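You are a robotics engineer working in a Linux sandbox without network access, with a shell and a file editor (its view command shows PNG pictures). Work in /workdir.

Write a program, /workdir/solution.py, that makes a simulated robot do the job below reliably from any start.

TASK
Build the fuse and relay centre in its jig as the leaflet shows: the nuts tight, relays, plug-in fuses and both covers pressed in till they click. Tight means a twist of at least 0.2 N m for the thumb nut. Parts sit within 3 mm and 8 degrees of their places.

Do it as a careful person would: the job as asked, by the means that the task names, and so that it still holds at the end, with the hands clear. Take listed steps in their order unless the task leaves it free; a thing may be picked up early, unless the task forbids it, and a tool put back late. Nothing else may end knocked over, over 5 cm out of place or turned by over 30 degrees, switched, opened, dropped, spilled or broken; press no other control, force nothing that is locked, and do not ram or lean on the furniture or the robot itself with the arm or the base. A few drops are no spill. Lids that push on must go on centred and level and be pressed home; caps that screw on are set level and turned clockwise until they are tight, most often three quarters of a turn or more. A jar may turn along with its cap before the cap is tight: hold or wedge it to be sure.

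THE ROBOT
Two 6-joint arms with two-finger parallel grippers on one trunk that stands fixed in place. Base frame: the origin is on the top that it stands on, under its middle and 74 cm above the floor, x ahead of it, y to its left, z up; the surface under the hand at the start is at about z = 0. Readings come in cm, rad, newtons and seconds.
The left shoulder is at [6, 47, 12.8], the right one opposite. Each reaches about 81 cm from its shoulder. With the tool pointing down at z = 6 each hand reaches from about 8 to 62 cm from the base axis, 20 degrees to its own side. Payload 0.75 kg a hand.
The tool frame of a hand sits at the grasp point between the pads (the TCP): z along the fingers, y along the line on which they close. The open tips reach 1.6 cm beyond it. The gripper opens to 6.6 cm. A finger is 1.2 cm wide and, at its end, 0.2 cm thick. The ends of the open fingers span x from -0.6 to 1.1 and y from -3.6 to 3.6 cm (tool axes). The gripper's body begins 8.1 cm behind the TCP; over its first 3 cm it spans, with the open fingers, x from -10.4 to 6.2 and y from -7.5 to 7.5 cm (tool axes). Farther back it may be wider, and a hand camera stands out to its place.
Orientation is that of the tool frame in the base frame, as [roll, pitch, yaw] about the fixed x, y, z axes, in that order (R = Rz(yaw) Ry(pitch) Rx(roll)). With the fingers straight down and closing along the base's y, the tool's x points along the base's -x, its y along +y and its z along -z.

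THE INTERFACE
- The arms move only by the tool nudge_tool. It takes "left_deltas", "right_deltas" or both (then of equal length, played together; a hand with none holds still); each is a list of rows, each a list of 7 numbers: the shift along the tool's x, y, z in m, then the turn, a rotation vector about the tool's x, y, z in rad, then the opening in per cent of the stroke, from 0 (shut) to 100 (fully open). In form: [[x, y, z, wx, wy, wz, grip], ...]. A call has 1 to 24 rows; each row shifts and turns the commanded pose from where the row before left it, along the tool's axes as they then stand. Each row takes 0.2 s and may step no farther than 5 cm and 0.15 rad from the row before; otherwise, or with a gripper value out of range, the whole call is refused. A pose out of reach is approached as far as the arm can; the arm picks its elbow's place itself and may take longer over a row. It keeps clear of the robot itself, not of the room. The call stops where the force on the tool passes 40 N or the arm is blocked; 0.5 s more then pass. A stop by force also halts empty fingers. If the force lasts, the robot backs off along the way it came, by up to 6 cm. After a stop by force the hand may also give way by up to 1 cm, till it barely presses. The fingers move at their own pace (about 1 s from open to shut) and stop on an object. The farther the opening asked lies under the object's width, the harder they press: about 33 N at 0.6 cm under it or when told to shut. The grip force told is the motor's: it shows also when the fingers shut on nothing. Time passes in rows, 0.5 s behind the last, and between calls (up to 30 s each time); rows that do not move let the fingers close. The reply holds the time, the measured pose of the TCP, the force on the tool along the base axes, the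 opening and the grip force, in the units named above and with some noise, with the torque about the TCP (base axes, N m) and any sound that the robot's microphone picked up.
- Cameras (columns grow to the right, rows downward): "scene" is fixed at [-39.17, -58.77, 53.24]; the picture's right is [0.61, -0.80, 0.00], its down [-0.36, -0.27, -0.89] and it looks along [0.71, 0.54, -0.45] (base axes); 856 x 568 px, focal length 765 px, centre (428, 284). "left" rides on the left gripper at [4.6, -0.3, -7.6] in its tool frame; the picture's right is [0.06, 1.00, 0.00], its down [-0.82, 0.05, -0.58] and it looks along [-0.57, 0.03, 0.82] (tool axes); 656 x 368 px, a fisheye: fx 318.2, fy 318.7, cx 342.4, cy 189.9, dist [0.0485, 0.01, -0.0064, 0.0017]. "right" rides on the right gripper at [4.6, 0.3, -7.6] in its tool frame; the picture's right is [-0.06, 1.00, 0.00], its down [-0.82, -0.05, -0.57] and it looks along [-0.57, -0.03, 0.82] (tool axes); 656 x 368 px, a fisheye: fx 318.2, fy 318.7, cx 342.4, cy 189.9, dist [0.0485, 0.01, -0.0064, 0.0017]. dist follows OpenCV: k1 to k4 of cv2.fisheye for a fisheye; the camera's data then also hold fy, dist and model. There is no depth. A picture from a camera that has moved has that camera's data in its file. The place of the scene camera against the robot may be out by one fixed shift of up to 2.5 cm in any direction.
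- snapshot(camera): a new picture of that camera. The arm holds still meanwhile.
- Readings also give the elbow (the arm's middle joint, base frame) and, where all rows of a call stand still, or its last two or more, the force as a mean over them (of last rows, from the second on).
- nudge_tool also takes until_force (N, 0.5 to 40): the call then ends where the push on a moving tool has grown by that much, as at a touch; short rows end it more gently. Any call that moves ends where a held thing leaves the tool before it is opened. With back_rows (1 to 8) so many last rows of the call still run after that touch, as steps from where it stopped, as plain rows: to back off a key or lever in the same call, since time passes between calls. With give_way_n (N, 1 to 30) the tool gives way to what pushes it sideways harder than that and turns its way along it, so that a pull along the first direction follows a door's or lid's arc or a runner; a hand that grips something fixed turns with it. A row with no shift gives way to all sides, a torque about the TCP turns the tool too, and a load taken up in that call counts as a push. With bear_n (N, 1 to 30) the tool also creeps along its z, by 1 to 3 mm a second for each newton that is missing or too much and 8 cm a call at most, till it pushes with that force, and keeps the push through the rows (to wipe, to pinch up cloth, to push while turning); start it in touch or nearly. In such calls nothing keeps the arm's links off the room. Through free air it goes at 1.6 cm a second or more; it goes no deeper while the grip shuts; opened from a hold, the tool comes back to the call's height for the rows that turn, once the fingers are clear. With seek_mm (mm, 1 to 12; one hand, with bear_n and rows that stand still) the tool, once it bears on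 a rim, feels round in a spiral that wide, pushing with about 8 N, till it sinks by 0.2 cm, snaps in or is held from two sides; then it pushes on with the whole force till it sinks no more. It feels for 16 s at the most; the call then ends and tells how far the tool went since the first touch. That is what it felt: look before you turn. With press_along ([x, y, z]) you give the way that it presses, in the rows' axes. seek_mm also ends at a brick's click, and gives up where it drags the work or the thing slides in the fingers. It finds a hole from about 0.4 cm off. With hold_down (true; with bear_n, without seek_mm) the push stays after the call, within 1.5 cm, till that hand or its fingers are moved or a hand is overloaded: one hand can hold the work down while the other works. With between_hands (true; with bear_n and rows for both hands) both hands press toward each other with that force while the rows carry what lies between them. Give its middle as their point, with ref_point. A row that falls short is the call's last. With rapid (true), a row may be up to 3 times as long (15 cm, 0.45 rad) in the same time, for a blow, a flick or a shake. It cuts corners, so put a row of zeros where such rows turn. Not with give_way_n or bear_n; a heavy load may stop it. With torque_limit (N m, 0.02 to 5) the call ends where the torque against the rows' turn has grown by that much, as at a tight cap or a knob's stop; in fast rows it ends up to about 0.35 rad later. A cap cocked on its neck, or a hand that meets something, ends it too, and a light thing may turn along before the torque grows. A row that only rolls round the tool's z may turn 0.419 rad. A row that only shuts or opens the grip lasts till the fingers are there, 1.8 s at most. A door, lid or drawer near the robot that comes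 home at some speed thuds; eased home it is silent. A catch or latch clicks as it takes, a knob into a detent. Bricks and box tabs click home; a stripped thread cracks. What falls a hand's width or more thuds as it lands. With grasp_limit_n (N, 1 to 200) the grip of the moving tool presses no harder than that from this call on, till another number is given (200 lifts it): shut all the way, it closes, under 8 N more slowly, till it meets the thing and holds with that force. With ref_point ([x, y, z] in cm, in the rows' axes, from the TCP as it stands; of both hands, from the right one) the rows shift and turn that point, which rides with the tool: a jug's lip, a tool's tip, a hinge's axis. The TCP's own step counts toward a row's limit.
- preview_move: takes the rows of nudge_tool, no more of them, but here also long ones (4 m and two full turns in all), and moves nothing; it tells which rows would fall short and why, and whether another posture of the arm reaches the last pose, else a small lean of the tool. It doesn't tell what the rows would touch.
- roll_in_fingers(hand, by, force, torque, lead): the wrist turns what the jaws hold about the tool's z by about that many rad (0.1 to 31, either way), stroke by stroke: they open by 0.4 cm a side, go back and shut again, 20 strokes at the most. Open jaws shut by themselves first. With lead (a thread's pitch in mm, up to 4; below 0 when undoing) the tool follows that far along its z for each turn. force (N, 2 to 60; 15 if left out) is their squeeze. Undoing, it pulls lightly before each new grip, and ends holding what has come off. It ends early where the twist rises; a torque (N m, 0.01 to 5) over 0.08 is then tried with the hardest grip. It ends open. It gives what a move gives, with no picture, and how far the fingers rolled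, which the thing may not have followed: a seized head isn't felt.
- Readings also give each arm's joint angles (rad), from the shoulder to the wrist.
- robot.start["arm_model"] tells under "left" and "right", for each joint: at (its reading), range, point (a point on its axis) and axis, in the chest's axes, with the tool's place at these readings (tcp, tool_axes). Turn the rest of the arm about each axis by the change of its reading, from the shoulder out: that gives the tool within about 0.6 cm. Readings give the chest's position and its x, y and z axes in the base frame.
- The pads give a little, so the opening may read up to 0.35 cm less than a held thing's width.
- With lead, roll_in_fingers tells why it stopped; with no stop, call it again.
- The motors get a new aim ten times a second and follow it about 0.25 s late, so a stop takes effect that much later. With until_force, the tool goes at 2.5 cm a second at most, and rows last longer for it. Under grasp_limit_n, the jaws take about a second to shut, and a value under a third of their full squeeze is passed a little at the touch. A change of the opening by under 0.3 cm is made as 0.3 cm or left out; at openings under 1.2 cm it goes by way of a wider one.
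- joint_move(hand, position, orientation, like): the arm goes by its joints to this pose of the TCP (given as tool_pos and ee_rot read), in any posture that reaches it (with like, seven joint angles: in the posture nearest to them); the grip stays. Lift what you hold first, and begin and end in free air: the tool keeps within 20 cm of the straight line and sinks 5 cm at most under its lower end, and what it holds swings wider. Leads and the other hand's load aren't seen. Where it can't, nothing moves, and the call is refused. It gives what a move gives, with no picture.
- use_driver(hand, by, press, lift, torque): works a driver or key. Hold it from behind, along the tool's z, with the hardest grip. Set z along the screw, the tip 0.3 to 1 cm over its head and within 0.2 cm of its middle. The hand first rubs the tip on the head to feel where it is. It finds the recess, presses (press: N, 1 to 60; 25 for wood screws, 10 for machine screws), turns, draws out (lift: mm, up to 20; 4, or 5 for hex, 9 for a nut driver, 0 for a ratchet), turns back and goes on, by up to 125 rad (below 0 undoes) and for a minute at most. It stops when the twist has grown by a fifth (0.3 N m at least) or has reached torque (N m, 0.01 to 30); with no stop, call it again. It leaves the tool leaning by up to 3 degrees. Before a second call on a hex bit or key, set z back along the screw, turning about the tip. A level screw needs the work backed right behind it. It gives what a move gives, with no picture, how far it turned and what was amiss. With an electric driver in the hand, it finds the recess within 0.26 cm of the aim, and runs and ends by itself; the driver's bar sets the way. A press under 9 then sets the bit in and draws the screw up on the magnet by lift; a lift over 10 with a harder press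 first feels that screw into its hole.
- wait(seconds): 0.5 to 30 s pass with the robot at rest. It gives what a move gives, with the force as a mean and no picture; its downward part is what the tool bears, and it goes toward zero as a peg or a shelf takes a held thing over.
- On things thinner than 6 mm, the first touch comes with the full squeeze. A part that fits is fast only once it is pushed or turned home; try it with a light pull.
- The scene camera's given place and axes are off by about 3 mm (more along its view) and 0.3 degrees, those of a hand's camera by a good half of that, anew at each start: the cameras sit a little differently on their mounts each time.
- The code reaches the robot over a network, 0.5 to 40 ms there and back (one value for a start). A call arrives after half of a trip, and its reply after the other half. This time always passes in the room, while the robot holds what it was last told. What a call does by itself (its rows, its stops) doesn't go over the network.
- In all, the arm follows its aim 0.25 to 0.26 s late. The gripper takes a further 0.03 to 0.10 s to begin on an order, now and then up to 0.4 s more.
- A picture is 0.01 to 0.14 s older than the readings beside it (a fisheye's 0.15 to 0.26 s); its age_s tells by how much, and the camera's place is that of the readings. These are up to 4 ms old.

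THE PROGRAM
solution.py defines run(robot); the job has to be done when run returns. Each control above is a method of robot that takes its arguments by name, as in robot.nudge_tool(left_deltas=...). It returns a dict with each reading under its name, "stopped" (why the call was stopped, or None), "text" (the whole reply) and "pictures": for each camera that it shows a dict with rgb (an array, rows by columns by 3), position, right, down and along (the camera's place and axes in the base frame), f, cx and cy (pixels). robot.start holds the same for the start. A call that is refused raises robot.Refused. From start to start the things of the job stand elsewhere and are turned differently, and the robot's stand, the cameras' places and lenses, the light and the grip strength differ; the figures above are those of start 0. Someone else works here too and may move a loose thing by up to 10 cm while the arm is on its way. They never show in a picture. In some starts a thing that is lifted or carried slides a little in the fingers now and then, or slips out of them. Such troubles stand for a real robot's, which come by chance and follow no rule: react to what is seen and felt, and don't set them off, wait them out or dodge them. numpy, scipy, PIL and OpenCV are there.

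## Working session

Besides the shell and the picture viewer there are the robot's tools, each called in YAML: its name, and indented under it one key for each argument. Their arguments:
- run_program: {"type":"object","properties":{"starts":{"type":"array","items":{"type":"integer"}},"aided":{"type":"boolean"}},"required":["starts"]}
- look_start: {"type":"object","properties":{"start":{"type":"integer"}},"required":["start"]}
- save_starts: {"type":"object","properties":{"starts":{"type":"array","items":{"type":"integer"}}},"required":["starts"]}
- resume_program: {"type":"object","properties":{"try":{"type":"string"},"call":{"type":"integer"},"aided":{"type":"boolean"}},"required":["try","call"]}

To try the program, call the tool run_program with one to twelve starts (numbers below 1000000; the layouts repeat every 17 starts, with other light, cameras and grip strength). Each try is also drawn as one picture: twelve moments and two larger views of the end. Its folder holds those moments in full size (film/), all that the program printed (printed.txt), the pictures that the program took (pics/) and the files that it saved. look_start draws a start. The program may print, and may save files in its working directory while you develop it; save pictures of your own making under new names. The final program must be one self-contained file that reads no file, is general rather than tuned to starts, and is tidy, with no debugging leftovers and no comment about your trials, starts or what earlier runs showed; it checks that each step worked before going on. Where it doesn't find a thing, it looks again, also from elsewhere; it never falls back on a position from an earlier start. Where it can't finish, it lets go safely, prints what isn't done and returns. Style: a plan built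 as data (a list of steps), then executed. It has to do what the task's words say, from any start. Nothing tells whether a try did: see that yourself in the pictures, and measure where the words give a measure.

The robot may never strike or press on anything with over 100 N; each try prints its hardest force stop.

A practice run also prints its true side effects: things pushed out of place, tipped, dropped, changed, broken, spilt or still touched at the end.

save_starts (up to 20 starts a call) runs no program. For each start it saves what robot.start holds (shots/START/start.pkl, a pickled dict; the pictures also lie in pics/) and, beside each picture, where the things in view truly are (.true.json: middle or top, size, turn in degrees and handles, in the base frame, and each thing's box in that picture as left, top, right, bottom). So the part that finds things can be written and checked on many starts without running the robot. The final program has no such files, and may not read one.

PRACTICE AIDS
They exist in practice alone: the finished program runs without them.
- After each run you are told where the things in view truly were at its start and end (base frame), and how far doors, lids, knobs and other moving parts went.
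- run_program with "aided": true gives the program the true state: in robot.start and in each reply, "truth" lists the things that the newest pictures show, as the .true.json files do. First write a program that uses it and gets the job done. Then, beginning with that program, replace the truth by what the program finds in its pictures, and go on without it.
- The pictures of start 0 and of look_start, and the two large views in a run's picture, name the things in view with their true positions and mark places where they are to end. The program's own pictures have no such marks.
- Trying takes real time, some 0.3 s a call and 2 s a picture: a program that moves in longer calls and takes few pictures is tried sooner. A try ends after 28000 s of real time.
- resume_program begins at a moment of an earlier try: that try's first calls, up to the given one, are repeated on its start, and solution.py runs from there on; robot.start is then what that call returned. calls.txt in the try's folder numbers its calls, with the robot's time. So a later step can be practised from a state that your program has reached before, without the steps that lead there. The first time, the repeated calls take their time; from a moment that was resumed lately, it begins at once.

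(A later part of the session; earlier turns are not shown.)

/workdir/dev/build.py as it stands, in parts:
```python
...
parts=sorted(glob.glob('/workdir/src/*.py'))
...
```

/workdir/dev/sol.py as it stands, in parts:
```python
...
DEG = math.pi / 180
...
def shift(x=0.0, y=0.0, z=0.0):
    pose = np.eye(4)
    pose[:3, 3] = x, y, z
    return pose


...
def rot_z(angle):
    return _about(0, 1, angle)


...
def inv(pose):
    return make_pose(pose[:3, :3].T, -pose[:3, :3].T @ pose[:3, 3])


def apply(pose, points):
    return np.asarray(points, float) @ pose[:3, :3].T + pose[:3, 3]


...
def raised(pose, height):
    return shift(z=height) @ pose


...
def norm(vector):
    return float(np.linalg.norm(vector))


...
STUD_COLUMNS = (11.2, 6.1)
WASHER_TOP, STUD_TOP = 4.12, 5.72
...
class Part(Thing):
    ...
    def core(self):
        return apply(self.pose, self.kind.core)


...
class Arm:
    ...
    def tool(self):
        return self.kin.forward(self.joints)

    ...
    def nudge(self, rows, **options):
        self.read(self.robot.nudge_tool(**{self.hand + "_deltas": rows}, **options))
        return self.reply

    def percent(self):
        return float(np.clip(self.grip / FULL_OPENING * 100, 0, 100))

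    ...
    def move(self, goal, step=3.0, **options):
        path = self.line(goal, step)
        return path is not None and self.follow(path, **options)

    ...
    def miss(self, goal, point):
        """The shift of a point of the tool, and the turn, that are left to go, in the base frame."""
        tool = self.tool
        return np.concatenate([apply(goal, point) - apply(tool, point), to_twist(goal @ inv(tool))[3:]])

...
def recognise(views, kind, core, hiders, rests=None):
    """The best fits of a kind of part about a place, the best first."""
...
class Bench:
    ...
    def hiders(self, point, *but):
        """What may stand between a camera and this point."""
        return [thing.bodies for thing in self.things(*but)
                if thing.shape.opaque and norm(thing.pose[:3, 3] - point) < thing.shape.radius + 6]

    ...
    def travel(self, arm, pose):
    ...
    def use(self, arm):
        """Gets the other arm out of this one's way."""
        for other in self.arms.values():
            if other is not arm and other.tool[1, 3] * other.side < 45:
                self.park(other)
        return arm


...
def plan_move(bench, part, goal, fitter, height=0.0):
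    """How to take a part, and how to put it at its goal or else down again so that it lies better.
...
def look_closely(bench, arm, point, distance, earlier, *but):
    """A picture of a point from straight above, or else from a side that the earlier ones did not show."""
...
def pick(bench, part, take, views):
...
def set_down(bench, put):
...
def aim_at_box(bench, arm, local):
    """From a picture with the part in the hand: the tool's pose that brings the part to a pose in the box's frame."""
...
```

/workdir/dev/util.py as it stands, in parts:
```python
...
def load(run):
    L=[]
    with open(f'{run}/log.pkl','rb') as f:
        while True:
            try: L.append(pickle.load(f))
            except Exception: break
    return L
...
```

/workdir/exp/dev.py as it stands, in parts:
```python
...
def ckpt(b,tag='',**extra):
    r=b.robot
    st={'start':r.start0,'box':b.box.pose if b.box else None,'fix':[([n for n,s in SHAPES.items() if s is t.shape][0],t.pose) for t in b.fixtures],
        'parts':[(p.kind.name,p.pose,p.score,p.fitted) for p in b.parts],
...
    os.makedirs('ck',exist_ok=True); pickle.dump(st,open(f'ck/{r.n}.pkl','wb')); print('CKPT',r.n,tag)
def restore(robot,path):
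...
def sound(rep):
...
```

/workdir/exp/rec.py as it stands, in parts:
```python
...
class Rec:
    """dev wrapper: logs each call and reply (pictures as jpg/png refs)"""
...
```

```bash
cd /workdir; cat src/70_bench.py src/72_startup.py src/75_plan.py src/80_skills.py
```

```text
# ---------------------------------------------------------------- the bench and the ways over it

class Trouble(Exception):
    """A step did not work; the bench is looked over and the step is tried again."""


class Bench:
    """What stands on the table, and how an arm gets about among it."""

    def __init__(self, robot):
        self.robot = robot
        self.arms = {hand: Arm(robot, hand) for hand in ("left", "right")}
        self.box = None
        self.parts = []
        self.fixtures = [Thing(POLE, np.eye(4))]
        self.fixtures += [Thing(ARM_BASE, shift(*arm.kin.shoulder[:2])) for arm in self.arms.values()]

    def things(self, *but):
        held = [arm.held for arm in self.arms.values()]
        return [thing for thing in [self.box, *self.fixtures, *self.parts] if thing and thing not in but and thing not in held]

    def hiders(self, point, *but):
        """What may stand between a camera and this point."""
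        return [thing.bodies for thing in self.things(*but)
                if thing.shape.opaque and norm(thing.pose[:3, 3] - point) < thing.shape.radius + 6]

    def room(self, arm, q, opening, things):
        """How much room the hand, its load and the forearm have to spare: among things, and over the table."""
        frames = arm.kin.frames(q)
        points, margins = hand_points(opening), HAND_MARGINS
        if arm.held:
            load = apply(arm.in_hand, arm.held.kind.points)
            points, margins = np.vstack([points, load]), np.concatenate([margins, np.full(len(load), 0.15)])
        points = np.vstack([apply(frames[-1], points), np.linspace(frames[2][:3, 3], frames[4][:3, 3], 9)])
        margins = np.concatenate([margins, np.full(9, 4.5)])
        return clearance(things, points, margins), float(np.min(points[:, 2] - margins))

    def way(self, arm, goal):
        """The lowest way to these joint angles that keeps clear of everything, or else the roomiest."""
        things, start = self.things(), arm.joints
        opening = arm.opening if arm.held else max(arm.opening, arm.grip)

        def room(q):
            return min(self.room(arm, q, opening, things))

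        def lifted(q, angle):
            return q - np.array([0.0, min(angle, q[1] + 1.2), 0.0, 0.0, 0.0, 0.0])

        first, last = room(start), room(goal)
        best = None
        for lift in (0.0, 0.07, 0.15, 0.25, 0.4, 0.6):
            stops = [start, lifted(start, lift), lifted(goal, lift), goal] if lift else [start, goal]
            path = [q for a, b in zip(stops, stops[1:]) for q in arm.swing(a, b)]
            probes = [q for a, b in zip([start] + path, path) for q in ((a + b) / 2, b)]
            tips = np.array([arm.kin.forward(q)[:3, 3] for q in [start] + probes])
            gone = np.cumsum(np.linalg.norm(np.diff(tips, axis=0), axis=1) + 0.2)
            wanted = np.minimum(np.minimum(first + 0.15 * gone, last + 0.15 * (gone[-1] - gone)) - 0.4, 2.5)
            short = max(want - room(q) for q, want in zip(probes, wanted))
            if best is None or short < best[0] - 0.2:
                best = short, path
            if short <= 0:
                return path
        if best[0] > 2.2:
            raise Trouble("no free way")
        return best[1]

    def travel(self, arm, pose):
        goal = arm.kin.inverse(pose)
        if goal is None:
            raise Trouble("out of reach")
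        if not arm.aim_known:
            arm.aim_anew()
        if not arm.follow(self.way(arm, goal)):
            raise Trouble("the arm was stopped on its way")

    def park(self, arm):
        self.travel(arm, tool_down((24.0, 52.0 * arm.side, 24.0)))

    def use(self, arm):
        """Gets the other arm out of this one's way."""
        for other in self.arms.values():
            if other is not arm and other.tool[1, 3] * other.side < 45:
                self.park(other)
        return arm
# ---------------------------------------------------------------- getting ready

# Places to look from, for the left arm: the point, its distance, and the tool's yaw and tilt in degrees.
BOX_VIEWS = [((31, 2, 3), 33, 20, -5), ((31, 6, 3), 22, 60, -22), ((31, 10, 3), 21, 0, -22), ((31, 6, 3), 21, -10, 15),
             ((31, 6, 3), 21, -80, 10), ((31, 6, 3), 21, -150, -40), ((31, 6, 3), 22, 130, -40)]


def unfold(bench):
    """Draws both hands back from the leaflet and parks them."""
    for arm in bench.arms.values():
        arm.aim_anew()
        arm.move(make_pose(arm.tool, (26.0, arm.tool[1, 3] + 3 * arm.side, 26.0)))
        bench.park(arm)


def look_round(bench, arm, places):
    views = []
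    for (x, y, z), distance, yaw, tilt in places:
        point = np.array([x, y * arm.side, z])
        pose = viewpoint(point, distance, heading(point - arm.kin.shoulder) + arm.side * yaw * DEG, tilt * DEG)
        if arm.reach(pose) is not None:
            bench.travel(bench.use(arm), pose)
            views.append(arm.look())
    return views


def calibrate_arms(bench):
    """Looks at the box from all round with each hand; gives the pictures."""
    sightings, views, box = [], {}, None
    for arm in bench.arms.values():
        views[arm] = look_round(bench, arm, BOX_VIEWS)
        find_fingers(arm, views[arm])
        for view in views[arm]:
            arm.place(view)
            fit = search_box(view)
            if fit.score > 0.55 and fit.seen > 150:
                sightings.append((arm, view.q, inv(view.pose) @ fit.pose))
                box = fit.pose
        if sum(sighting[0] is arm for sighting in sightings) < 3:
            raise Trouble("the box was not found")
    box, _ = calibrate(sightings, box)
    bench.box = Thing(BOX, box)
    for arm in views:
        for view in views[arm]:
            arm.place(view)
    return views
# ---------------------------------------------------------------- choosing grips

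HOVER = 3.0
STEEPEST = math.cos(58 * DEG)


class Hold:
    """A hand at a part: the grip, the tool's pose, the opening that clears the part, and what it costs."""

    def __init__(self, arm, grip, tool, opening, cost):
        self.arm, self.grip, self.tool, self.opening, self.cost = arm, grip, tool, opening, cost


def levelled(tool, core, share):
    """The tool's pose with this share of its sideways lean taken out."""
    closing = tool[:3, 1]
    turn = unit(np.cross(closing, UP)) * -math.asin(closing[2]) * share
    return shift(*core) @ from_twist([0.0, 0.0, 0.0, *turn]) @ shift(*-core) @ tool


def holds(bench, arm, kind, pose, grips, things, taking):
    """Every grip with which the hand can take a part at this pose, or else set it down there."""
    sunk = apply(pose, kind.shape.corners)[:, 2].min()
    sunk = sunk if sunk < 0.3 else 0.0
    pose = raised(pose, -sunk)
    found, core, itself = {}, apply(pose, kind.core), [Thing(kind.shape, pose)]
    grips = list(grips)
    _, rolls, ups = (pose[2, :3] @ np.array([grip.pose[:3, :3] for grip in grips])).T
    for index in np.flatnonzero((-ups > 0.4) & (np.abs(rolls) < (0.72 if taking else 0.1))):
        grip, down, roll = grips[index], -ups[index], abs(rolls[index])
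        for share in (0.0, 0.5, 1.0) if roll > 0.1 else (0.0,):
            tool = levelled(pose @ grip.pose, core, share)
            if apply(tool, TIP_CORNERS)[:, 2].min() - abs(tool[2, 1]) * grip.width / 2 < 0.08 or tool[2, 2] > -STEEPEST:
                continue
            q = arm.reach(tool)
            if q is None or arm.reach(raised(tool, HOVER)) is None:
                continue
            for play in (1.6, 0.8) if taking else (0.6,):
                opening = grip.width + play + 2 * roll * share
                among, over = bench.room(arm, q, opening, things)
                if among > 0 and over > 0 and clearance(itself, apply(tool, hand_points(opening))) > 0.02:
                    among = min(among, bench.room(arm, q, grip.width, things)[0])
                    cost = arm.effort(q) + (1 - down) + 0.7 * max(0.0, 1 - among / 0.7) + roll * (1 + 2 * share)
                    cost += 0.3 * (taking and play < 1)
                    if among > 0 and (grip not in found or cost < found[grip].cost):
                        found[grip] = Hold(arm, grip, raised(tool, sunk), opening, cost)
    return found


def best_pair(takes, puts):
    """The cheapest grip that serves at both ends: (cost, how to take, how to put), or None."""
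    pairs = [(take.cost + put[grip].cost + grip.cost, take, put[grip]) for put in puts for grip, take in takes.items() if grip in put]
    return min(pairs, key=lambda pair: pair[0], default=None)


def free_spots(bench, arm, things, count=2):
    """The roomiest places on the table within an arm's easy reach."""
    spots = level_grid((10, 53), (-54, 55), 1.5, 2.0).reshape(-1, 3)
    away = np.linalg.norm(spots[:, :2] - arm.kin.shoulder[:2], axis=1)
    spots, away = spots[(away > 24) & (away < 52)], away[(away > 24) & (away < 52)]
    room = np.min([thing.bodies.distance(spots) for thing in things], axis=0)
    merit = np.minimum(room, 9.0) - 0.12 * np.abs(away - 40) - 0.3 * np.maximum(0, np.abs(spots[:, 1]) - 46)
    chosen = []
    for index in np.argsort(-merit):
        if len(chosen) < count and all(norm(spots[index] - other) > 9 for other in chosen):
            chosen.append(spots[index])
    return chosen


def plan_move(bench, part, goal, fitter, height=0.0):
    """How to take a part, and how to put it at its goal or else down again so that it lies better.

    Gives the two holds and whether the second is at the goal.
    """
    kind, things = part.kind, bench.things(part)
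    finals = [grip for grip in kind.grips if grip.final]
    turns = kind.turns if len(kind.turns) <= 2 else kind.turns[::3]
    fittings = [holds(bench, fitter, kind, raised(goal, height) @ turn, finals, things, False) for turn in turns]
    finals = [grip for grip in finals if any(grip in fitting for fitting in fittings)]
    if not finals:
        raise Trouble("something is in the way at its place")
    direct = best_pair(holds(bench, fitter, kind, part.pose, finals, things, True), fittings)
    if direct and direct[0] < 3.0:
        return direct[1], direct[2], True
    options = [(direct[0] - 1.5, direct[1], direct[2], True)] if direct else []
    for arm in sorted(bench.arms.values(), key=lambda arm: arm is not fitter):
        takes = holds(bench, arm, kind, part.pose, kind.grips, things, True)
        takes = dict(sorted(takes.items(), key=lambda item: item[1].cost + item[0].cost)[:40])
        if not takes:
            continue
        shared = arm is not fitter
        spots = free_spots(bench, fitter, things, 6 if shared else 2)
        for order, rest in enumerate(kind.rests):
            same = abs(part.pose[2, :3] @ rest[2, :3]) > 0.95 and part.pose[2, 2] * rest[2, 2] > -0.5
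            for spot in spots:
                for yaw in np.arange(0, 360, 30) * DEG:
                    there = kind.lying(rest, *spot[:2], yaw)
                    step = best_pair(takes, [holds(bench, arm, kind, there @ turn, takes, things, False) for turn in kind.turns])
                    if step:
                        onward = best_pair(holds(bench, fitter, kind, there, finals, things, True), fittings)
                        rest_cost = onward[0] if onward else 20.0 if same else 10.0
                        options.append((0.4 * step[0] + rest_cost + 0.5 * order, step[1], step[2], False))
            if options and min(option[0] for option in options) < 10:
                return min(options, key=lambda option: option[0])[1:]
        if options:
            return min(options, key=lambda option: option[0])[1:]
    raise Trouble("no grip found")
# ---------------------------------------------------------------- taking and putting

def view_places(bench, arm, point, distance, *but):
    """Poses from which the camera sees a point: (pose, direction toward the camera, cost)."""
    things, hiders, places = bench.things(), bench.hiders(point, *but), []
    around = point + np.c_[circle(0, 0, 1.2, 8), np.full(8, 0.3)]
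    for tilt in (-21, -5, 10, 25):
        for yaw in range(-120, 121, 30):
            pose = viewpoint(point, distance, heading(point - arm.kin.shoulder) + yaw * DEG, tilt * DEG)
            q = arm.reach(pose)
            if q is not None and min(bench.room(arm, q, FULL_OPENING, things)) > 1.0:
                eye = (pose @ arm.mount)[:3, 3]
                hidden = np.any([bodies.hide(around, eye) for bodies in hiders] + [np.zeros(8, bool)], axis=0).mean()
                places.append((pose, unit(eye - point), arm.effort(q) + 3 * hidden + 0.1 * abs(yaw * DEG)))
    return places


def look_closely(bench, arm, point, distance, earlier, *but):
    """A picture of a point from straight above, or else from a side that the earlier ones did not show."""
    places = view_places(bench, arm, point, distance, *but) or view_places(bench, arm, point, distance + 6, *but)
    if not places:
        raise Trouble("it cannot be seen from anywhere")

    def cost(place):
        apart = [angle_between(place[1], view.pose[:3, 3] - point) for view in earlier]
        return place[2] + (3 * max(0.0, 0.85 - min(apart)) if apart else 2 * angle_between(place[1], UP))

    arm.grip = FULL_OPENING
    bench.travel(bench.use(arm), min(places, key=cost)[0])
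    return arm.look()


def squeezed(in_hand, grip, core):
    """A part's pose in the hand once the pads have squared and centred it."""
    axis, middle = in_hand[:3, :3] @ grip.pose[:3, 1], apply(in_hand, core)
    turn = unit(np.cross(axis, (0, 1, 0))) * angle_between(axis, (0, 1, 0))
    return from_twist([middle[0], 0.0, middle[2], *turn]) @ shift(*-middle) @ in_hand


def pick(bench, part, take, views):
    arm, kind = bench.use(take.arm), part.kind
    arm.grip = min(FULL_OPENING, take.opening + 2.0)
    bench.travel(arm, raised(take.tool, HOVER))
    view, hiders = arm.look(), bench.hiders(part.core, part)
    seen = refit([view], kind, part.pose, hiders, (0.2, 0.2, 0.1, 0.03, 0.03, 0.05))
    print("   last look %.2f (was %.2f) seen %.0f" % (seen.score, part.score, seen.seen), (seen.pose - part.pose)[:3, 3].round(2))
    if seen.score < 0.5 * part.score:
        raise Trouble("it is no longer where it was")
    tool = seen.pose @ inv(part.pose) @ take.tool
    part.pose = seen.pose
    arm.set_grip(take.opening)
    arm.move(raised(tool, 0.9))
    arm.settle(raised(tool, 0.9), TIP, level=0.12, height=0.2, angle=2 * DEG, tries=3)
    arm.move(tool, 1.0, free=False)
    print("   at grip", arm.miss(tool, TIP).round(2), arm.force)
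    arm.set_grip(max(0.0, take.grip.width - 1.0))
    print("   shut", arm.opening, take.grip.width, arm.miss(tool, TIP).round(2))
    if not -0.45 < arm.opening - take.grip.width < 0.3:
        arm.set_grip(take.opening)
        arm.move(raised(tool, HOVER))
        raise Trouble("the fingers missed it")
    arm.held, arm.in_hand = part, squeezed(inv(arm.tool) @ part.pose, take.grip, kind.core)
    arm.move(raised(tool, HOVER), 1.5)


def see_in_hand(arm, view):
    """Finds where the held part lies between the fingers."""
    kind = arm.held.kind
    frame = view.tool @ shift(*apply(arm.in_hand, kind.core))
    fit = fit_shape([view], kind.shape, view.tool @ arm.in_hand, frame, (0.2, 0.05, 0.15, 0.01, 0.04, 0.01), (10, 6, 4, 3))
    print("   in hand %.2f seen %.0f" % (fit.score, fit.seen), to_twist(inv(frame) @ fit.pose @ inv(view.tool @ arm.in_hand) @ frame).round(3))
    if fit.score > 0.3:
        arm.in_hand = inv(view.tool) @ fit.pose
    return fit


def let_go(arm, opening):
    part, arm.held = arm.held, None
    part.pose = arm.tool @ arm.in_hand
    arm.set_grip(opening)


def set_down(bench, put):
    arm = put.arm
    tool = put.tool @ inv(put.grip.pose) @ inv(arm.in_hand)
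    bench.travel(arm, raised(tool, HOVER))
    arm.move(raised(tool, 0.8))
    arm.settle(raised(tool, 0.8), TIP, level=0.5, height=0.2, angle=2 * DEG, tries=2)
    arm.move(tool, 0.8, free=False)
    print("   put down", arm.miss(tool, TIP).round(2), arm.force)
    let_go(arm, put.opening + 0.6)
    arm.move(raised(tool, HOVER))


def aim_at_box(bench, arm, local):
    """From a picture with the part in the hand: the tool's pose that brings the part to a pose in the box's frame."""
    view = arm.look()
    see_in_hand(arm, view)
    hiders = [Thing(arm.held.shape, view.tool @ arm.in_hand).bodies] + [part.bodies for part in bench.parts if part.fitted]
    fit = fit_box(view, bench.box.pose, hiders=hiders)
    print("   box %.2f seen %.0f" % (fit.score, fit.seen), (fit.pose @ local - bench.box.pose @ local)[:3, 3].round(2), to_twist(fit.pose @ inv(bench.box.pose))[3:].round(3))
    return (fit.pose if fit.score > 0.4 else bench.box.pose) @ local @ inv(arm.in_hand)
```

```bash
cd /workdir; for f in exp/rec.py exp/dev.py exp/fix.py exp/skill1.py exp/skill2.py exp/collect3.py dev/build.py dev/util.py dev/replay.py dev/state.py dev/tcal.py dev/mont.py; do echo "#### $f"; cat $f; done
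```

```text
#### exp/rec.py
import pickle, time, os, sys
class Rec:
    """dev wrapper: logs each call and reply (pictures as jpg/png refs)"""
    def __init__(s, robot, keep=False):
        s.r=robot; s.Refused=robot.Refused; s.start=s.start0=robot.start; s.n=0; s.keep=keep
        s.f=open('log.pkl','wb'); s.dump('start',{},robot.start,0); s.t0=time.time()
    def dump(s,name,kw,rep,dt):
        rep=dict(rep); pics={}
        for c,p in rep.get('pictures',{}).items():
            p=dict(p); rgb=p.pop('rgb')
            if s.keep or name=='start':
                os.makedirs('im',exist_ok=True)
                p['file']=f'im/{s.n:04d}_{c}.png'; cv2.imwrite(p['file'],rgb[:,:,::-1])
            pics[c]=p
        rep['pictures']=pics
        pickle.dump((s.n,name,kw,rep,dt),s.f); s.f.flush()
    def note(s,what,**kw):
        pickle.dump((s.n,'note:'+what,kw,{},0),s.f); s.f.flush()
    def __getattr__(s,name):
        def call(**kw):
            t=time.time()
            try: rep=getattr(s.r,name)(**kw)
            except s.Refused as e:
                s.n+=1; s.dump(name,kw,{'refused':str(e)},time.time()-t); raise
            s.n+=1; s.dump(name,kw,rep,time.time()-t)
            return rep
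        return call
#### exp/dev.py
import re
KINDS={k.name:k for k in [v for v in list(globals().values()) if isinstance(v,Kind)]}
SHAPES={n:v for n,v in list(globals().items()) if isinstance(v,Shape)}
np.set_printoptions(precision=3,suppress=True,linewidth=200)
def ckpt(b,tag='',**extra):
    r=b.robot
    st={'start':r.start0,'box':b.box.pose if b.box else None,'fix':[([n for n,s in SHAPES.items() if s is t.shape][0],t.pose) for t in b.fixtures],
        'parts':[(p.kind.name,p.pose,p.score,p.fitted) for p in b.parts],
        'arms':{h:(a.offsets,a.mount,a.finger_mount,a.kin.shoulder,a.aim,a.bias,a.aim_known,a.grip,b.parts.index(a.held) if a.held else None,a.in_hand) for h,a in b.arms.items()},'extra':extra}
    os.makedirs('ck',exist_ok=True); pickle.dump(st,open(f'ck/{r.n}.pkl','wb')); print('CKPT',r.n,tag)
def restore(robot,path):
    st=pickle.load(open(path,'rb')); now=robot.start; robot.start=robot.start0=st['start']; robot.n=int(os.path.basename(path)[:-4])
    b=Bench(robot); b.box=Thing(BOX,st['box']); b.fixtures=[Thing(SHAPES[n],p) for n,p in st['fix']]
    for n,pose,sc,f in st['parts']:
        b.parts.append(Part(KINDS[n],pose,sc)); b.parts[-1].fitted=f
    rep=robot.wait(seconds=0.5)
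    for h,a in b.arms.items():
        a.offsets,a.mount,a.finger_mount,a.kin.shoulder,a.aim,a.bias,a.aim_known,a.grip,i,a.in_hand=st['arms'][h]; a.held=None if i is None else b.parts[i]; a.read(rep)
    return b,st['extra']
def sound(rep):
    return ' | '.join(l[:160] for l in rep['text'].splitlines() if not re.match(r'(left_|right_|chest|time|left joints|right joints|stops so far)',l))
def say(arm,tag,goal=None,point=(0,0,0)):
    print('   ',tag,arm.robot.n,'miss',arm.miss(goal,point).round(3) if goal is not None else arm.tool[:3,3],'F',arm.force,'w',arm.opening,sound(arm.reply))
#### exp/fix.py
TRAY=Shape([block(21.7,16.3,(0,2.3))]); PEGS=Shape([block(20.9,18.9,(0,1.4))]); LEAF=Shape([Solid(rectangle((0,20),45),0,28,top_outline=rectangle((9.5,10.5),45))])
#### exp/skill1.py
def inspect(b,arm,part):
    views=[]
    for _ in range(2): views.append(look_closely(b,arm,part.core,15+2*part.shape.radius-5,views,part))
    fits=recognise(views,part.kind,part.core,b.hiders(part.core,part))
    part.pose,part.score=fits[0].pose,fits[0].score
    print('  inspect',part.kind.name,[round(f.score,2) for f in fits],part.core.round(2),'z axis',part.pose[:3,2].round(2))
    return views
def fetch(b,part,local,arm):
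    for _ in range(3):
        views=inspect(b,arm,part)
        take,put,final=plan_move(b,part,b.box.pose@local,arm)
        print('  plan',final,take.arm.hand,'tilts %.0f %.0f'%(math.acos(-take.tool[2,2])/DEG,math.acos(-put.tool[2,2])/DEG),take.grip.cost,take.opening)
        pick(b,part,take,views)
        if final: return put
        set_down(b,put)
def run(robot):
    robot=Rec(robot,True); b=Bench(robot); unfold(b); calibrate_arms(b); print('box',b.box.pose[:2,3],heading(b.box.pose[:,0])/DEG)
    b.fixtures+=[Thing(TRAY,shift(31.6,-26.7)),Thing(PEGS,shift(31,34.5)),Thing(LEAF,shift(49.3,3))]
    for k,xyz in [(BUSBAR,(37.4,42.6,2)),(STRIP_150,(18.1,18.9,.7)),(STRIP_100,(43,19.3,.7)),(POWER_RELAY,(40.2,-13.2,1.5)),(POWER_RELAY,(17.6,-14.7,1.3)),(MICRO_RELAY,(20.9,-5.7,.8)),(MICRO_RELAY,(9.3,-3.5,.8)),(FUSE_20,(44,-12,.5)),(FUSE_20,(42.6,6.3,.5)),(FUSE_30,(40.8,0,.5)),(FUSE_30,(15.9,-5.3,.5)),(FUSE_40,(4.8,-21.7,.5)),(FUSE_60,(35.1,-18.1,.5)),(NUT,(41.4,31.9,1.9)),(NUT,(33.9,48.7,1.1)),(NUT,(9.7,25.7,1.1)),(NUT,(36.6,21.8,1.1))]:
        b.parts.append(Part(k,shift(*xyz)@(ON_FACE if 'A fuse' in k.name or 'relay' in k.name else np.eye(4))))
    b.parts+=[Part(STUD_COVER,shift(58,43,2.2)@rot_z(2.0)),Part(SOCKET_COVER,shift(57,-32,1.7)@rot_z(1.7))]
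    ckpt(b,'calibrated')
    arm=b.use(b.arms['right'])
    part=b.parts[11]; local=shift(ROW,POCKET_COLUMNS[3],DECK+0.45)@rot_z(90*DEG)
    put=fetch(b,part,local,arm)
    local=inv(b.box.pose)@put.tool@inv(put.grip.pose)
    b.travel(arm,raised(put.tool,2.2)); ckpt(b,'hover',local=local)
    T=aim_at_box(b,arm,local); pt=apply(arm.in_hand,(0,0,-0.45))
    for h in (1.5,0.3):
        arm.move(raised(T,h),free=True); say(arm,'down',T,pt); arm.settle(raised(T,h),pt); say(arm,'settled',T,pt)
    T2=aim_at_box(b,arm,local); print((T2-T)[:3,3]); T=T2; ckpt(b,'entry',local=local)
    for h in (0,-.3,-.6,-.9,-1.2):
        arm.move(raised(T,h),free=False); say(arm,'in %.1f'%h,T,pt)
    aim_at_box(b,arm,local)
    down=(arm.tool[:3,:3].T@-UP).tolist()
    for f in (8,15,22,30):
        arm.nudge([[0.]*6+[arm.percent()]]*8,bear_n=f,press_along=down); say(arm,'bear %d'%f,T,pt)
    aim_at_box(b,arm,local)
    arm.resume(); let_go(arm,put.opening); say(arm,'open',T,pt); arm.move(raised(T,4)); arm.look()
#### exp/skill2.py
def tr(arm,P):
    return [(t['centre'],t['tilt']) for t in arm.reply.get('truth',[]) if 'centre' in t and norm(np.array(t['centre'])-P)<3.5]
def run(robot):
    robot=Rec(robot,True); b,ex=restore(robot,'/workdir/runs/010_start0/ck/102.pkl'); arm=b.arms['right']; part=arm.held; arm.held=None; arm.aim_known=False
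    part.pose=b.box.pose@shift(ROW,POCKET_COLUMNS[3],3.9)@rot_z(90*DEG); part.fitted=True; P=part.pose[:3,3]
    def s(tag): print(tag,robot.n,arm.miss(G,TIP).round(2),arm.force,arm.opening,tr(arm,P),sound(arm.reply))
    G=tool_down(P+[0,0,.7],0,0)@shift(-.1,0,-1.44); arm.grip=1.8
    b.travel(arm,raised(G,3))
    for h in (2,1.3,.6,0): arm.move(raised(G,h))
    s('at'); arm.set_grip(0); s('grip')
    for f in (5,10,15,20,25,30):
        arm.nudge([[0.]*6+[arm.percent()]]*8,bear_n=f); s('bear %d'%f)
    arm.nudge([[0.]*6+[arm.percent()]]*8,bear_n=30,seek_mm=2); s('seek')
    for k in range(8):
        arm.nudge([[0,0,-.003,0,0,0,0]]); s('pull')
    arm.nudge([[0.]*6+[arm.percent()]]*12,bear_n=25,seek_mm=3); s('seek')
#### exp/collect3.py
BOXV=[((31,2,3),33,20,-5),((31,6,3),22,60,-22),((31,10,3),21,0,-22),((31,6,3),21,-10,15),((31,6,3),21,-80,10),((31,6,3),21,-150,-40),((31,6,3),22,130,-40)]
SURV=[((47,6,0),36,35,10),((50,30,0),36,20,-2),((52,52,0),36,0,-2),((33,50,0),33,0,-21),((33,24,0),33,35,-18),((18,10,0),32,45,-12),((8,22,0),33,-30,-8),((20,38,0),33,-50,-21)]
def run(robot):
    robot=Rec(robot,True)
    A={h:Arm(robot,h) for h in('left','right')}
    def go(a,T,tag=None):
        q=a.kin.inverse(T)
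        if q is None or a.kin.margin(q)<0.1: print('no ik',a.hand,T[:3,3]); return False
        ok=a.follow(a.swing(q)); log(a,'swing',q)
        if not ok: print('stopped',a.reply['stopped'])
        return ok
    def log(a,tag,goal,**k): robot.note('st',hand=a.hand,tag=tag,q=a.q.copy(),aim=a.aim.copy(),bias=a.bias.copy(),goal=goal,**k)
    park={h:tool_down([24,a.side*52,24],0) for h,a in A.items()}
    for h,a in A.items():
        T=a.tool.copy(); T[:3,3]=[26,T[1,3]+a.side*3,26]
        q=a.kin.inverse(T)
        a.read(robot.joint_move(hand=h,position=T[:3,3].tolist(),orientation=Rotation.from_matrix(T[:3,:3]).as_euler('xyz').tolist(),like=a.kin.to_reading(q))); a.aim=q
        go(a,park[h])
    for h,a in A.items():
        s=a.side
        def shot(p,d,yaw,tilt,tag):
            p=np.array([p[0],s*p[1],p[2]])
            if go(a,viewpoint(p,d,heading(p-a.kin.shoulder)+s*yaw*DEG,tilt*DEG)):
                a.look(); robot.note('tag',tag=tag)
        for v in BOXV: shot(*v,'box')
        # controller test above the box
        for T in (tool_down([29,s*7,13],-s*90*DEG,0),tool_down([31,s*1,13],-s*90*DEG,38*DEG)):
            go(a,raised(T,4))
            for k in range(3):
                G=shift(*np.random.uniform(-.5,.5,3))@T
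                a.move(G); log(a,'move',G); n=robot.n; ok=a.settle(G); log(a,'settle',G,ok=ok,calls=robot.n-n)
                a.move(raised(G,-1.2),0.4); log(a,'down',raised(G,-1.2))
                a.move(raised(T,3))
        for v in SURV: shot(*v,'survey')
        go(a,park[h])
#### dev/build.py
import sys,glob
parts=sorted(glob.glob('/workdir/src/*.py'))
txt='\n\n'.join(open(p).read().rstrip('\n')+'\n' for p in parts)
for e in sys.argv[1:]:
    txt+='\n\n'+open(e).read()
open('/workdir/solution.py','w').write(txt)
open('/workdir/dev/sol.py','w').write('\n\n'.join(open(p).read().rstrip('\n')+'\n' for p in parts))
print(len(txt.splitlines()),'lines')
#### dev/util.py
import pickle,sys,os,cv2,numpy as np
sys.path.insert(0,'/workdir/dev')
from mont import mont
np.set_printoptions(precision=3,suppress=True,linewidth=200)
def load(run):
    L=[]
    with open(f'{run}/log.pkl','rb') as f:
        while True:
            try: L.append(pickle.load(f))
            except Exception: break
    return L
def pic(run,n,cam,p):
    p=dict(p)
    f=f"{run}/{p['file']}" if 'file' in p else f"{run}/pics/{n:03d}_{cam}.png"
    p['rgb']=cv2.imread(f)[:,:,::-1].copy()
    return p
def gam(im,g=0.6): return (255*(im/255.)**g).astype(np.uint8)
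def views(run,cams=('left','right')):
    from sol import View
    out=[];last=None
    for n,name,kw,rep,dt in load(run):
        if 'left_tool_pos' in rep: last=rep
        if name=='snapshot' and kw['camera'] in cams:
            c=kw['camera']; v=View(pic(run,n,c,rep['pictures'][c])); v.n=n; v.hand=c; v.rep=last; v.truth=rep.get('truth'); v.run=run
            out.append(v)
    return out
def ortho(v,T,xr,yr,z,step,grid=True,g=0.7):
    from sol import level_grid,sample,apply
    G=level_grid(xr,yr,z,step); px=v.project(apply(T,G))
    im=sample(v.image,px)*v.inside(px)[...,None]
    return gridded(gam(im[:,:,::-1],g),xr,yr,step) if grid else im
def gridded(im,xr,yr,step,every=1):
    im=np.ascontiguousarray(im[::-1,::-1]); H,W=im.shape[:2]
    for x in range(int(np.ceil(xr[0])),int(xr[1])+1,every):
        r=int(round(H-1-(x-xr[0])/step)); cv2.putText(im,str(x),(0,r+4),0,0.4,(0,255,255),1)
        for y in range(int(np.ceil(yr[0])),int(yr[1])+1,every):
            c=int(round(W-1-(y-yr[0])/step)); cv2.circle(im,(c,r),1,(0,255,0),-1)
    for y in range(int(np.ceil(yr[0])),int(yr[1])+1,every):
        c=int(round(W-1-(y-yr[0])/step)); cv2.putText(im,str(y),(c-6,12),0,0.4,(0,255,255),1)
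    return im
def draw(v,shape,pose,im=None,k=3,col=(0,255,0),hiders=()):
    from sol import apply,inv
    if im is None: im=cv2.resize(gam(v.rgb[:,:,::-1].copy(),0.7),None,fx=k,fy=k,interpolation=cv2.INTER_CUBIC)
    idx,o=shape.seen_from(apply(inv(pose),v.pose[:3,3])); P=apply(pose,shape.points[idx]); px=v.project(P)
    keep=v.inside(px)
    for b in hiders: keep&=~b.hide(P,v.pose[:3,3])
    sh=v.shows(px)
    for p,s in zip(px[keep],sh[keep]): cv2.circle(im,(int((p[0]+.5)*k),int((p[1]+.5)*k)),1,col if s else (0,0,255),-1 if k>1 else 0)
    return im
def crop(im,px,k,r):
    H,W=im.shape[:2]; pad=cv2.copyMakeBorder(im,r*k,r*k,r*k,r*k,cv2.BORDER_CONSTANT)
    x,y=int(np.clip(px[0],0,W/k))*k,int(np.clip(px[1],0,H/k))*k
    return pad[y:y+2*r*k,x:x+2*r*k][::-1,::-1].copy()
#### dev/replay.py
import sys; sys.path.insert(0,'/workdir/dev')
from util import *; from sol import *
def start_of(run):
    L=load(run); st=dict(L[0][3]); st['pictures']={c:pic(run,0,c,p) for c,p in st['pictures'].items()}
    class R: start=st
    return R,L
def arms_views(run):
    R,L=start_of(run); A={h:Arm(R,h) for h in('left','right')}; V=[]
    for n,name,kw,rep,dt in L:
        if 'left_tool_pos' in rep:
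            for a in A.values(): a.read(rep)
        if name=='snapshot' and kw['camera']!='scene':
            h=kw['camera']; a=A[h]
            class Rb:
                def wait(s,seconds): return a.reply
                def snapshot(s,camera): return {'pictures':{h:pic(run,n,h,rep['pictures'][h])}}
            a.robot=Rb(); v=a.look(); v.n=n; v.hand=h; v.arm=a; v.truth=rep.get('truth'); v.tag=None; v.dq=v.q-a.q; V.append(v)
        if name=='note:tag' and V: V[-1].tag=kw['tag']
    return A,V
def calibrated(run):
    A,V=arms_views(run); C=pickle.load(open('/workdir/data/calib.pkl','rb'))[run]
    for h,a in A.items(): a.offsets,a.mount,a.finger_mount,a.kin.shoulder=C[h]
    for v in V: v.arm.place(v)
    return A,V,C['box']
def truth_of(V):
    T={}
    for v in V:
        for t in v.truth or []:
            if 'centre' in t: T[(t['name'],tuple(t['centre']))]=t
    return list(T.values())
import glob
RUNS=['runs/007_start1']+sorted(glob.glob('runs/008_*'),key=lambda r:int(r.split('start')[1]))
#### dev/state.py
from replay import *
import sol
KINDS={k.name:k for k in vars(sol).values() if isinstance(k,Kind)}
def from_ck(run,n):
    st=pickle.load(open(f'{run}/ck/{n}.pkl','rb'))
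    class R: start=st['start']
    A={h:Arm(R,h) for h in('left','right')}
    for h,a in A.items(): a.offsets,a.mount,a.finger_mount,a.kin.shoulder,a.aim,a.bias,a.aim_known,a.grip,i,a.in_hand=st['arms'][h]
    return A,st
def view_at(run,A,n0,L=None):
    for n,name,kw,rep,dt in L or load(run):
        if 'left_tool_pos' in rep:
            for a in A.values(): a.read(rep)
        if n==n0 and name=='snapshot':
            h=kw['camera']; a=A[h]
            class Rb:
                def wait(s,seconds): return a.reply
                def snapshot(s,camera): return {'pictures':{h:pic(run,n,h,rep['pictures'][h])}}
            a.robot=Rb(); v=a.look(); v.truth=rep.get('truth'); v.n=n; return v
#### dev/tcal.py
from replay import *
import os
out=pickle.load(open('data/calib.pkl','rb'))
for run in sys.argv[1:]:
    A,V=arms_views(run); S=[]
    for h,a in A.items():
        W=[v for v in V if v.hand==h and (v.tag=='box' or '005' in run)]
        a.fs=find_fingers(a,W[:8]).score
        for v in W:
            a.place(v); f=search_box(v)
            if f.score>0.6 and f.seen>150: S.append((a,v.q,inv(v.pose)@f.pose)); box=f.pose
    box,e=calibrate(S,box)
    print(run[5:],'box',box[:2,3].round(1),round(heading(box[:,0])/DEG,1),'e',round(e,2),[round(a.kin.shoulder[2],2) for a in A.values()])
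    out[run]={'box':box,**{h:(a.offsets,a.mount,a.finger_mount,a.kin.shoulder) for h,a in A.items()}}
out['runs/006_start17']=out['runs/005_start17']
pickle.dump(out,open('data/calib.pkl','wb'))
#### dev/mont.py
import sys, cv2, numpy as np
def mont(files, out, cols, scale=1.0, labels=None):
    ims=[cv2.imread(f) if isinstance(f,str) else f for f in files]
    ims=[cv2.resize(i,None,fx=scale,fy=scale,interpolation=cv2.INTER_AREA if scale<1 else cv2.INTER_CUBIC) for i in ims]
    h=max(i.shape[0] for i in ims); w=max(i.shape[1] for i in ims)
    rows=(len(ims)+cols-1)//cols
    M=np.zeros((rows*h,cols*w,3),np.uint8)
    for k,i in enumerate(ims):
        i=i.copy()
        if labels: cv2.putText(i,str(labels[k]),(5,18),0,0.55,(0,255,255),2)
        M[k//cols*h:k//cols*h+i.shape[0],k%cols*w:k%cols*w+i.shape[1]]=i
    cv2.imwrite(out,M)
if __name__=='__main__':
    mont(sys.argv[4:],sys.argv[1],int(sys.argv[2]),float(sys.argv[3]),[f.split('/')[-3]+'/'+f.split('/')[-1][:-4] for f in sys.argv[4:]])
```

View /workdir/start0/pics/000_scene.png

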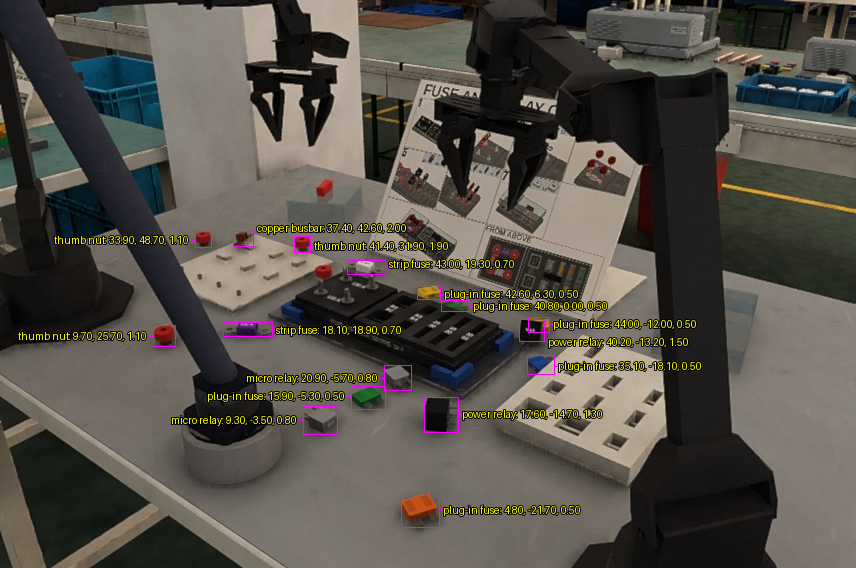

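```bash
cd /workdir; ls; ls data runs/008_start0 runs/008_start0/im | head -80; python3 - <<'E'
import json
t=json.load(open('shots/0/pics/000_scene.true.json')) if __import__('os').path.exists('shots/0/pics/000_scene.true.json') else None
print(json.dumps(t)[:3000])
E
ls shots/0 shots/0/*
```

```text
data
dev
exp
pics
runs
shots
solution.py
src
start0
tmp
data:
armD.pkl
ba0.pkl
boxP.pkl
calib.pkl
sight.pkl

runs/008_start0:
calls.txt
film
film.png
im
log.pkl
pics
printed.txt
solution.py

runs/008_start0/im:
0000_left.png
0000_right.png
0000_scene.png
0006_left.png
0008_left.png
0010_left.png
0012_left.png
0014_left.png
0016_left.png
0019_left.png
0062_left.png
0064_left.png
0066_left.png
0068_left.png
0070_left.png
0072_left.png
0074_left.png
0076_left.png
0079_right.png
0081_right.png
0083_right.png
0085_right.png
0087_right.png
0089_right.png
0092_right.png
0131_right.png
0133_right.png
0135_right.png
0137_right.png
0139_right.png
0141_right.png
0143_right.png
0145_right.png
{"time_s": 0.0, "things": [{"name": "copper busbar", "centre": [37.4, 42.6, 2.0], "size": [2.0, 7.2, 1.4], "yaw": -53.0, "tilt": 17, "foot_top_z": [0.5, 3.5], "box": [233, 231, 253, 246]}, {"name": "strip fuse", "centre": [18.1, 18.9, 0.7], "size": [6.9, 1.8, 1.4], "yaw": -57.0, "tilt": 0, "foot_top_z": [0.0, 1.4], "box": [223, 322, 272, 336]}, {"name": "strip fuse", "centre": [43.0, 19.3, 0.7], "size": [6.9, 1.8, 1.4], "yaw": 100.0, "tilt": 0, "foot_top_z": [0.0, 1.4], "box": [347, 260, 385, 274]}, {"name": "power relay", "centre": [40.2, -13.2, 1.5], "size": [2.6, 2.8, 3.6], "yaw": 21.0, "tilt": 62, "foot_top_z": [-0.5, 3.5], "box": [519, 319, 544, 341]}, {"name": "power relay", "centre": [17.6, -14.7, 1.3], "size": [2.6, 2.8, 3.6], "yaw": -61.0, "tilt": 90, "foot_top_z": [0.0, 2.6], "box": [424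, 397, 458, 432]}, {"name": "micro relay", "centre": [20.9, -5.7, 0.8], "size": [1.5, 2.2, 3.5], "yaw": -111.0, "tilt": 90, "foot_top_z": [0.0, 1.5], "box": [384, 365, 411, 390]}, {"name": "micro relay", "centre": [9.3, -3.5, 0.8], "size": [1.5, 2.2, 3.5], "yaw": 91.0, "tilt": 90, "foot_top_z": [0.0, 1.5], "box": [303, 406, 337, 434]}, {"name": "plug-in fuse", "centre": [44.0, -12.0, 0.5], "size": [0.9, 2.9, 3.4], "yaw": 33.0, "tilt": 90, "foot_top_z": [0.0, 0.9], "box": [528, 317, 549, 332]}, {"name": "plug-in fuse", "centre": [42.6, 6.3, 0.5], "size": [0.9, 2.9, 3.4], "yaw": 58.0, "tilt": 90, "foot_top_z": [0.0, 0.9], "box": [417, 285, 440, 299]}, {"name": "plug-in fuse", "centre": [40.8, 0.0, 0.5], "size": [0.9, 2.9, 3.4], "yaw": -20.0, "tilt": 90, "foot_top_z": [0.0, 0.9], "box": [441, 300, 469, 311]}, {"name": "plug-in fuse", "centre": [15.9, -5.3, 0.5], "size": [0.9, 2.9, 3.4], "yaw": -105.0, "tilt": 90, "foot_top_z": [0.0, 0.9], "box": [351, 386, 385, 409]}, {"name": "plug-in fuse", "centre": [4.8, -21.7, 0.5], "size": [0.9, 2.9, 3.4], "yaw": -119.0, "tilt": 90, "foot_top_z": [0.0, 0.9], "box": [401, 493, 439, 527]}, {"name": "plug-in fuse", "centre": [35.1, -18.1, 0.5], "size": [0.9, 2.9, 3.4], "yaw": -27.0, "tilt": 90, "foot_top_z": [0.0, 0.9], "box": [527, 355, 554, 374]}, {"name": "thumb nut", "centre": [41.4, 31.9, 1.9], "size": [2.6, 2.6, 2.1], "yaw": 162.0, "tilt": 0, "foot_top_z": [0.8, 2.9], "box": [294, 236, 310, 252]}, {"name": "thumb nut", "centre": [33.9, 48.7, 1.1], "size": [2.6, 2.6, 2.1], "yaw": -123.0, "tilt": 0, "foot_top_z": [0.0, 2.1], "box": [195, 231, 211, 247]}, {"name": "thumb nut", "centre": [9.7, 25.7, 1.1], "size": [2.6, 2.6, 2.1], "yaw": -129.0, "tilt": 0, "foot_top_z": [0.0, 2.1], "box": [153, 325, 175, 346]}]}
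shots/0/start.pkl

shots/0:
pics
start.pkl

shots/0/pics:
000_left.json
000_left.png
000_left.true.json
000_right.json
000_right.png
000_right.true.json
000_scene.json
000_scene.png
000_scene.true.json
```

```bash
cd /workdir
cat > exp/skill3.py <<'E'
def tr(arm,P,r=3.5):
    return [(t['centre'],t['yaw'],t['tilt']) for t in arm.reply.get('truth',[]) if 'centre' in t and norm(np.array(t['centre'])-P)<r]
def inspect(b,arm,part):
    views=[]
    for _ in range(2): views.append(look_closely(b,arm,part.core,15+2*part.shape.radius-5,views,part))
    fits=recognise(views,part.kind,part.core,b.hiders(part.core,part))
    part.pose,part.score=fits[0].pose,fits[0].score
    print('  inspect',part.kind.name,[round(f.score,2) for f in fits],part.core.round(2),'z axis',part.pose[:3,2].round(2))
    return views
def fetch(b,part,local,arm,height=0.0):
    for _ in range(3):
        views=inspect(b,arm,part)
        take,put,final=plan_move(b,part,b.box.pose@local,arm,height)
        print('  plan',final,take.arm.hand,'tilts %.0f %.0f'%(math.acos(-take.tool[2,2])/DEG,math.acos(-put.tool[2,2])/DEG),take.grip.cost,take.opening)
        pick(b,part,take,views)
        if final: return put
        set_down(b,put)
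def run(robot):
    robot=Rec(robot,True); b,ex=restore(robot,'/workdir/runs/010_start0/ck/51.pkl'); arm=b.use(b.arms['left'])
    part=b.parts[0]; local=shift(0,STUD_COLUMNS[0],WASHER_TOP+0.7)@rot_z(90*DEG)
    put=fetch(b,part,local,arm)
    local=inv(b.box.pose)@put.tool@inv(put.grip.pose); P=(b.box.pose@local)[:3,3]
    entry=STUD_TOP-WASHER_TOP
    b.travel(arm,raised(put.tool,entry+2.5)); ckpt(b,'hover',local=local)
    T=aim_at_box(b,arm,local); pt=apply(arm.in_hand,(0,0,-0.7))
    def s(tag): print(tag,robot.n,arm.miss(T,pt).round(3),arm.force,arm.opening,tr(arm,P,5),sound(arm.reply))
    for h in (1.6,0.9,0.4):
        arm.move(raised(T,entry+h)); s('down %.1f'%h)
    T2=aim_at_box(b,arm,local); print((T2-T)[:3,3]); T=T2; ckpt(b,'entry',local=local)
    for h in (0.1,-.2,-.5):
        arm.move(raised(T,entry+h),free=False); s('in %.1f'%h)
    aim_at_box(b,arm,local)
    if arm.miss(T,pt)[2]<-entry+0.25:
        arm.nudge([[0.]*6+[arm.percent()]]*12,bear_n=6,seek_mm=3); s('seek')
        aim_at_box(b,arm,local)
    else:
        for h in (1.0,0.5,0.0,-0.2):
            arm.move(raised(T,h),free=False); s('on %.1f'%h)
        aim_at_box(b,arm,local)
E
python3 dev/build.py exp/rec.py exp/fix.py exp/dev.py exp/skill3.py
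```

```text
1516 lines
```

resume_program:
  try: "010_start0"
  call: 51
  aided: true

```text
start 0: the program ran to its end; ended at 118 s after 35 calls; force stops 0; side effects: fc busbar is still touched; picture: runs/017_start0/film.png
truly, at the start (base frame, cm): copper busbar middle [37.4, 42.6, 2.0], turned -53.0 degrees; strip fuse middle [18.1, 18.9, 0.7], turned -57.0 degrees; strip fuse middle [43.0, 19.3, 0.7], turned 100.0 degrees; power relay middle [40.2, -13.2, 1.5], turned 21.0 degrees; power relay middle [17.6, -14.7, 1.3], turned -61.0 degrees; micro relay middle [20.9, -5.7, 0.8], turned -111.0 degrees; micro relay middle [9.3, -3.5, 0.8], turned 91.0 degrees; plug-in fuse middle [44.0, -12.0, 0.5], turned 33.0 degrees; plug-in fuse middle [42.6, 6.3, 0.5], turned 58.0 degrees; plug-in fuse middle [40.8, 0.0, 0.5], turned -20.0 degrees; plug-in fuse middle [15.9, -5.3, 0.5], turned -105.0 degrees; plug-in fuse middle [4.8, -21.7, 0.5], turned -119.0 degrees; plug-in fuse middle [35.1, -18.1, 0.5], turned -27.0 degrees; thumb nut middle [41.4, 31.9, 1.9], turned 162.0 degrees; thumb nut middle [33.9, 48.7, 1.1], turned -123.0 degrees; thumb nut middle [9.7, 25.7, 1.1], turned -129.0 degrees
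truly, at the end (base frame, cm): copper busbar middle [30.6, 14.2, 4.8], turned -91.0 degrees; strip fuse middle [18.1, 18.9, 0.7], turned -57.0 degrees; strip fuse middle [43.0, 19.3, 0.7], turned 100.0 degrees; power relay middle [40.2, -13.2, 1.5], turned 21.0 degrees; power relay middle [17.6, -14.7, 1.3], turned -61.0 degrees; micro relay middle [20.9, -5.7, 0.8], turned -111.0 degrees; micro relay middle [9.3, -3.5, 0.8], turned 91.0 degrees; plug-in fuse middle [44.0, -12.0, 0.5], turned 33.0 degrees; plug-in fuse middle [42.6, 6.3, 0.5], turned 58.0 degrees; plug-in fuse middle [40.8, 0.0, 0.5], turned -20.0 degrees; plug-in fuse middle [15.9, -5.3, 0.5], turned -105.0 degrees; plug-in fuse middle [4.8, -21.7, 0.5], turned -119.0 degrees; plug-in fuse middle [35.1, -18.1, 0.5], turned -27.0 degrees; thumb nut middle [41.4, 31.9, 1.9], turned 162.0 degrees; thumb nut middle [33.9, 48.7, 1.1], turned -123.0 degrees; thumb nut middle [9.7, 25.7, 1.1], turned -129.0 degrees
  inspect busbar [0.5, 0.44, 0.23, 0.2, 0.18, 0.16, 0.13] [37.67 42.72  1.89] z axis [-0.    0.26  0.97]
  plan True left tilts 13 0 0.0 3.5287409739590463
   last look 0.59 (was 0.50) seen 195 [0.05 0.03 0.22]
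   at grip [-0.08 -0.03  0.04 -0.   -0.   -0.  ] [0.7 0.4 5.9]
   shut 1.74 1.78 [-0.06 -0.05  0.13  0.    0.    0.  ]
CKPT 68 hover
   in hand 0.54 seen 105 [ 0.026  0.005 -0.037  0.004 -0.013 -0.011]
   box 0.78 seen 535 [0.01 0.06 0.03] [ 0.003  0.001 -0.   ]
down 1.6 71 [-0.104  0.037 -3.114  0.001 -0.003  0.005] [ 1.3 -0.9  2.3] 1.73 [([30.7, 14.3, 7.9], -91.0, 3)] 
down 0.9 72 [ 0.083 -0.12  -2.579 -0.002 -0.    -0.002] [ 2.  -1.4  2.9] 1.73 [([30.5, 14.5, 7.3], -91.0, 3)] 
down 0.4 73 [ 0.172  0.001 -2.054  0.004 -0.002  0.001] [ 1.  -1.1  2.4] 1.73 [([30.4, 14.4, 6.8], -91.0, 3)] 
   in hand 0.56 seen 103 [ 0.012 -0.004 -0.022  0.002 -0.011 -0.004]
   box 0.79 seen 443 [0.03 0.05 0.02] [0.002 0.002 0.   ]
[ 0.019 -0.029 -0.039]
CKPT 75 entry
in 0.1 76 [ 0.014  0.085 -1.849  0.003  0.004  0.001] [-3.8  5.1  0.7] 1.73 [([30.6, 14.2, 6.6], -91.0, 2)] 
in -0.2 77 [ 0.023  0.09  -1.361  0.007  0.005 -0.002] [ 0.7 -3.1  2. ] 1.73 [([30.6, 14.2, 6.1], -91.0, 2)] 
in -0.5 78 [ 0.071  0.089 -1.164  0.004  0.    -0.002] [-3.2  1.5 -0.1] 1.73 [([30.6, 14.2, 5.9], -91.0, 2)] 
   in hand 0.56 seen 102 [-0.005  0.006 -0.003 -0.    -0.003  0.   ]
   box 0.73 seen 374 [0.03 0.11 0.01] [0.001 0.003 0.001]
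on 1.0 81 [ 0.054  0.08  -0.841  0.008  0.006  0.   ] [ 0.3 -4.8  3. ] 1.73 [([30.6, 14.2, 5.6], -91.0, 2)] 
on 0.5 82 [-0.004  0.096 -0.491  0.001  0.003  0.001] [-4.8  3.1 -0.1] 1.73 [([30.6, 14.2, 5.2], -91.0, 2)] 
on 0.0 83 [ 0.054  0.084 -0.062  0.007  0.005  0.001] [ 1.5 -2.9  5. ] 1.73 [([30.6, 14.2, 4.8], -91.0, 2)] 
on -0.2 84 [ 0.055  0.093 -0.052  0.006  0.004  0.001] [-2.9  3.1  1.8] 1.73 [([30.6, 14.2, 4.8], -91.0, 2)] 
   in hand 0.54 seen 104 [-0.009  0.004 -0.001 -0.001  0.004  0.002]
   box 0.69 seen 297 [ 0.06  0.08 -0.02] [-0.001  0.005  0.   ]
```

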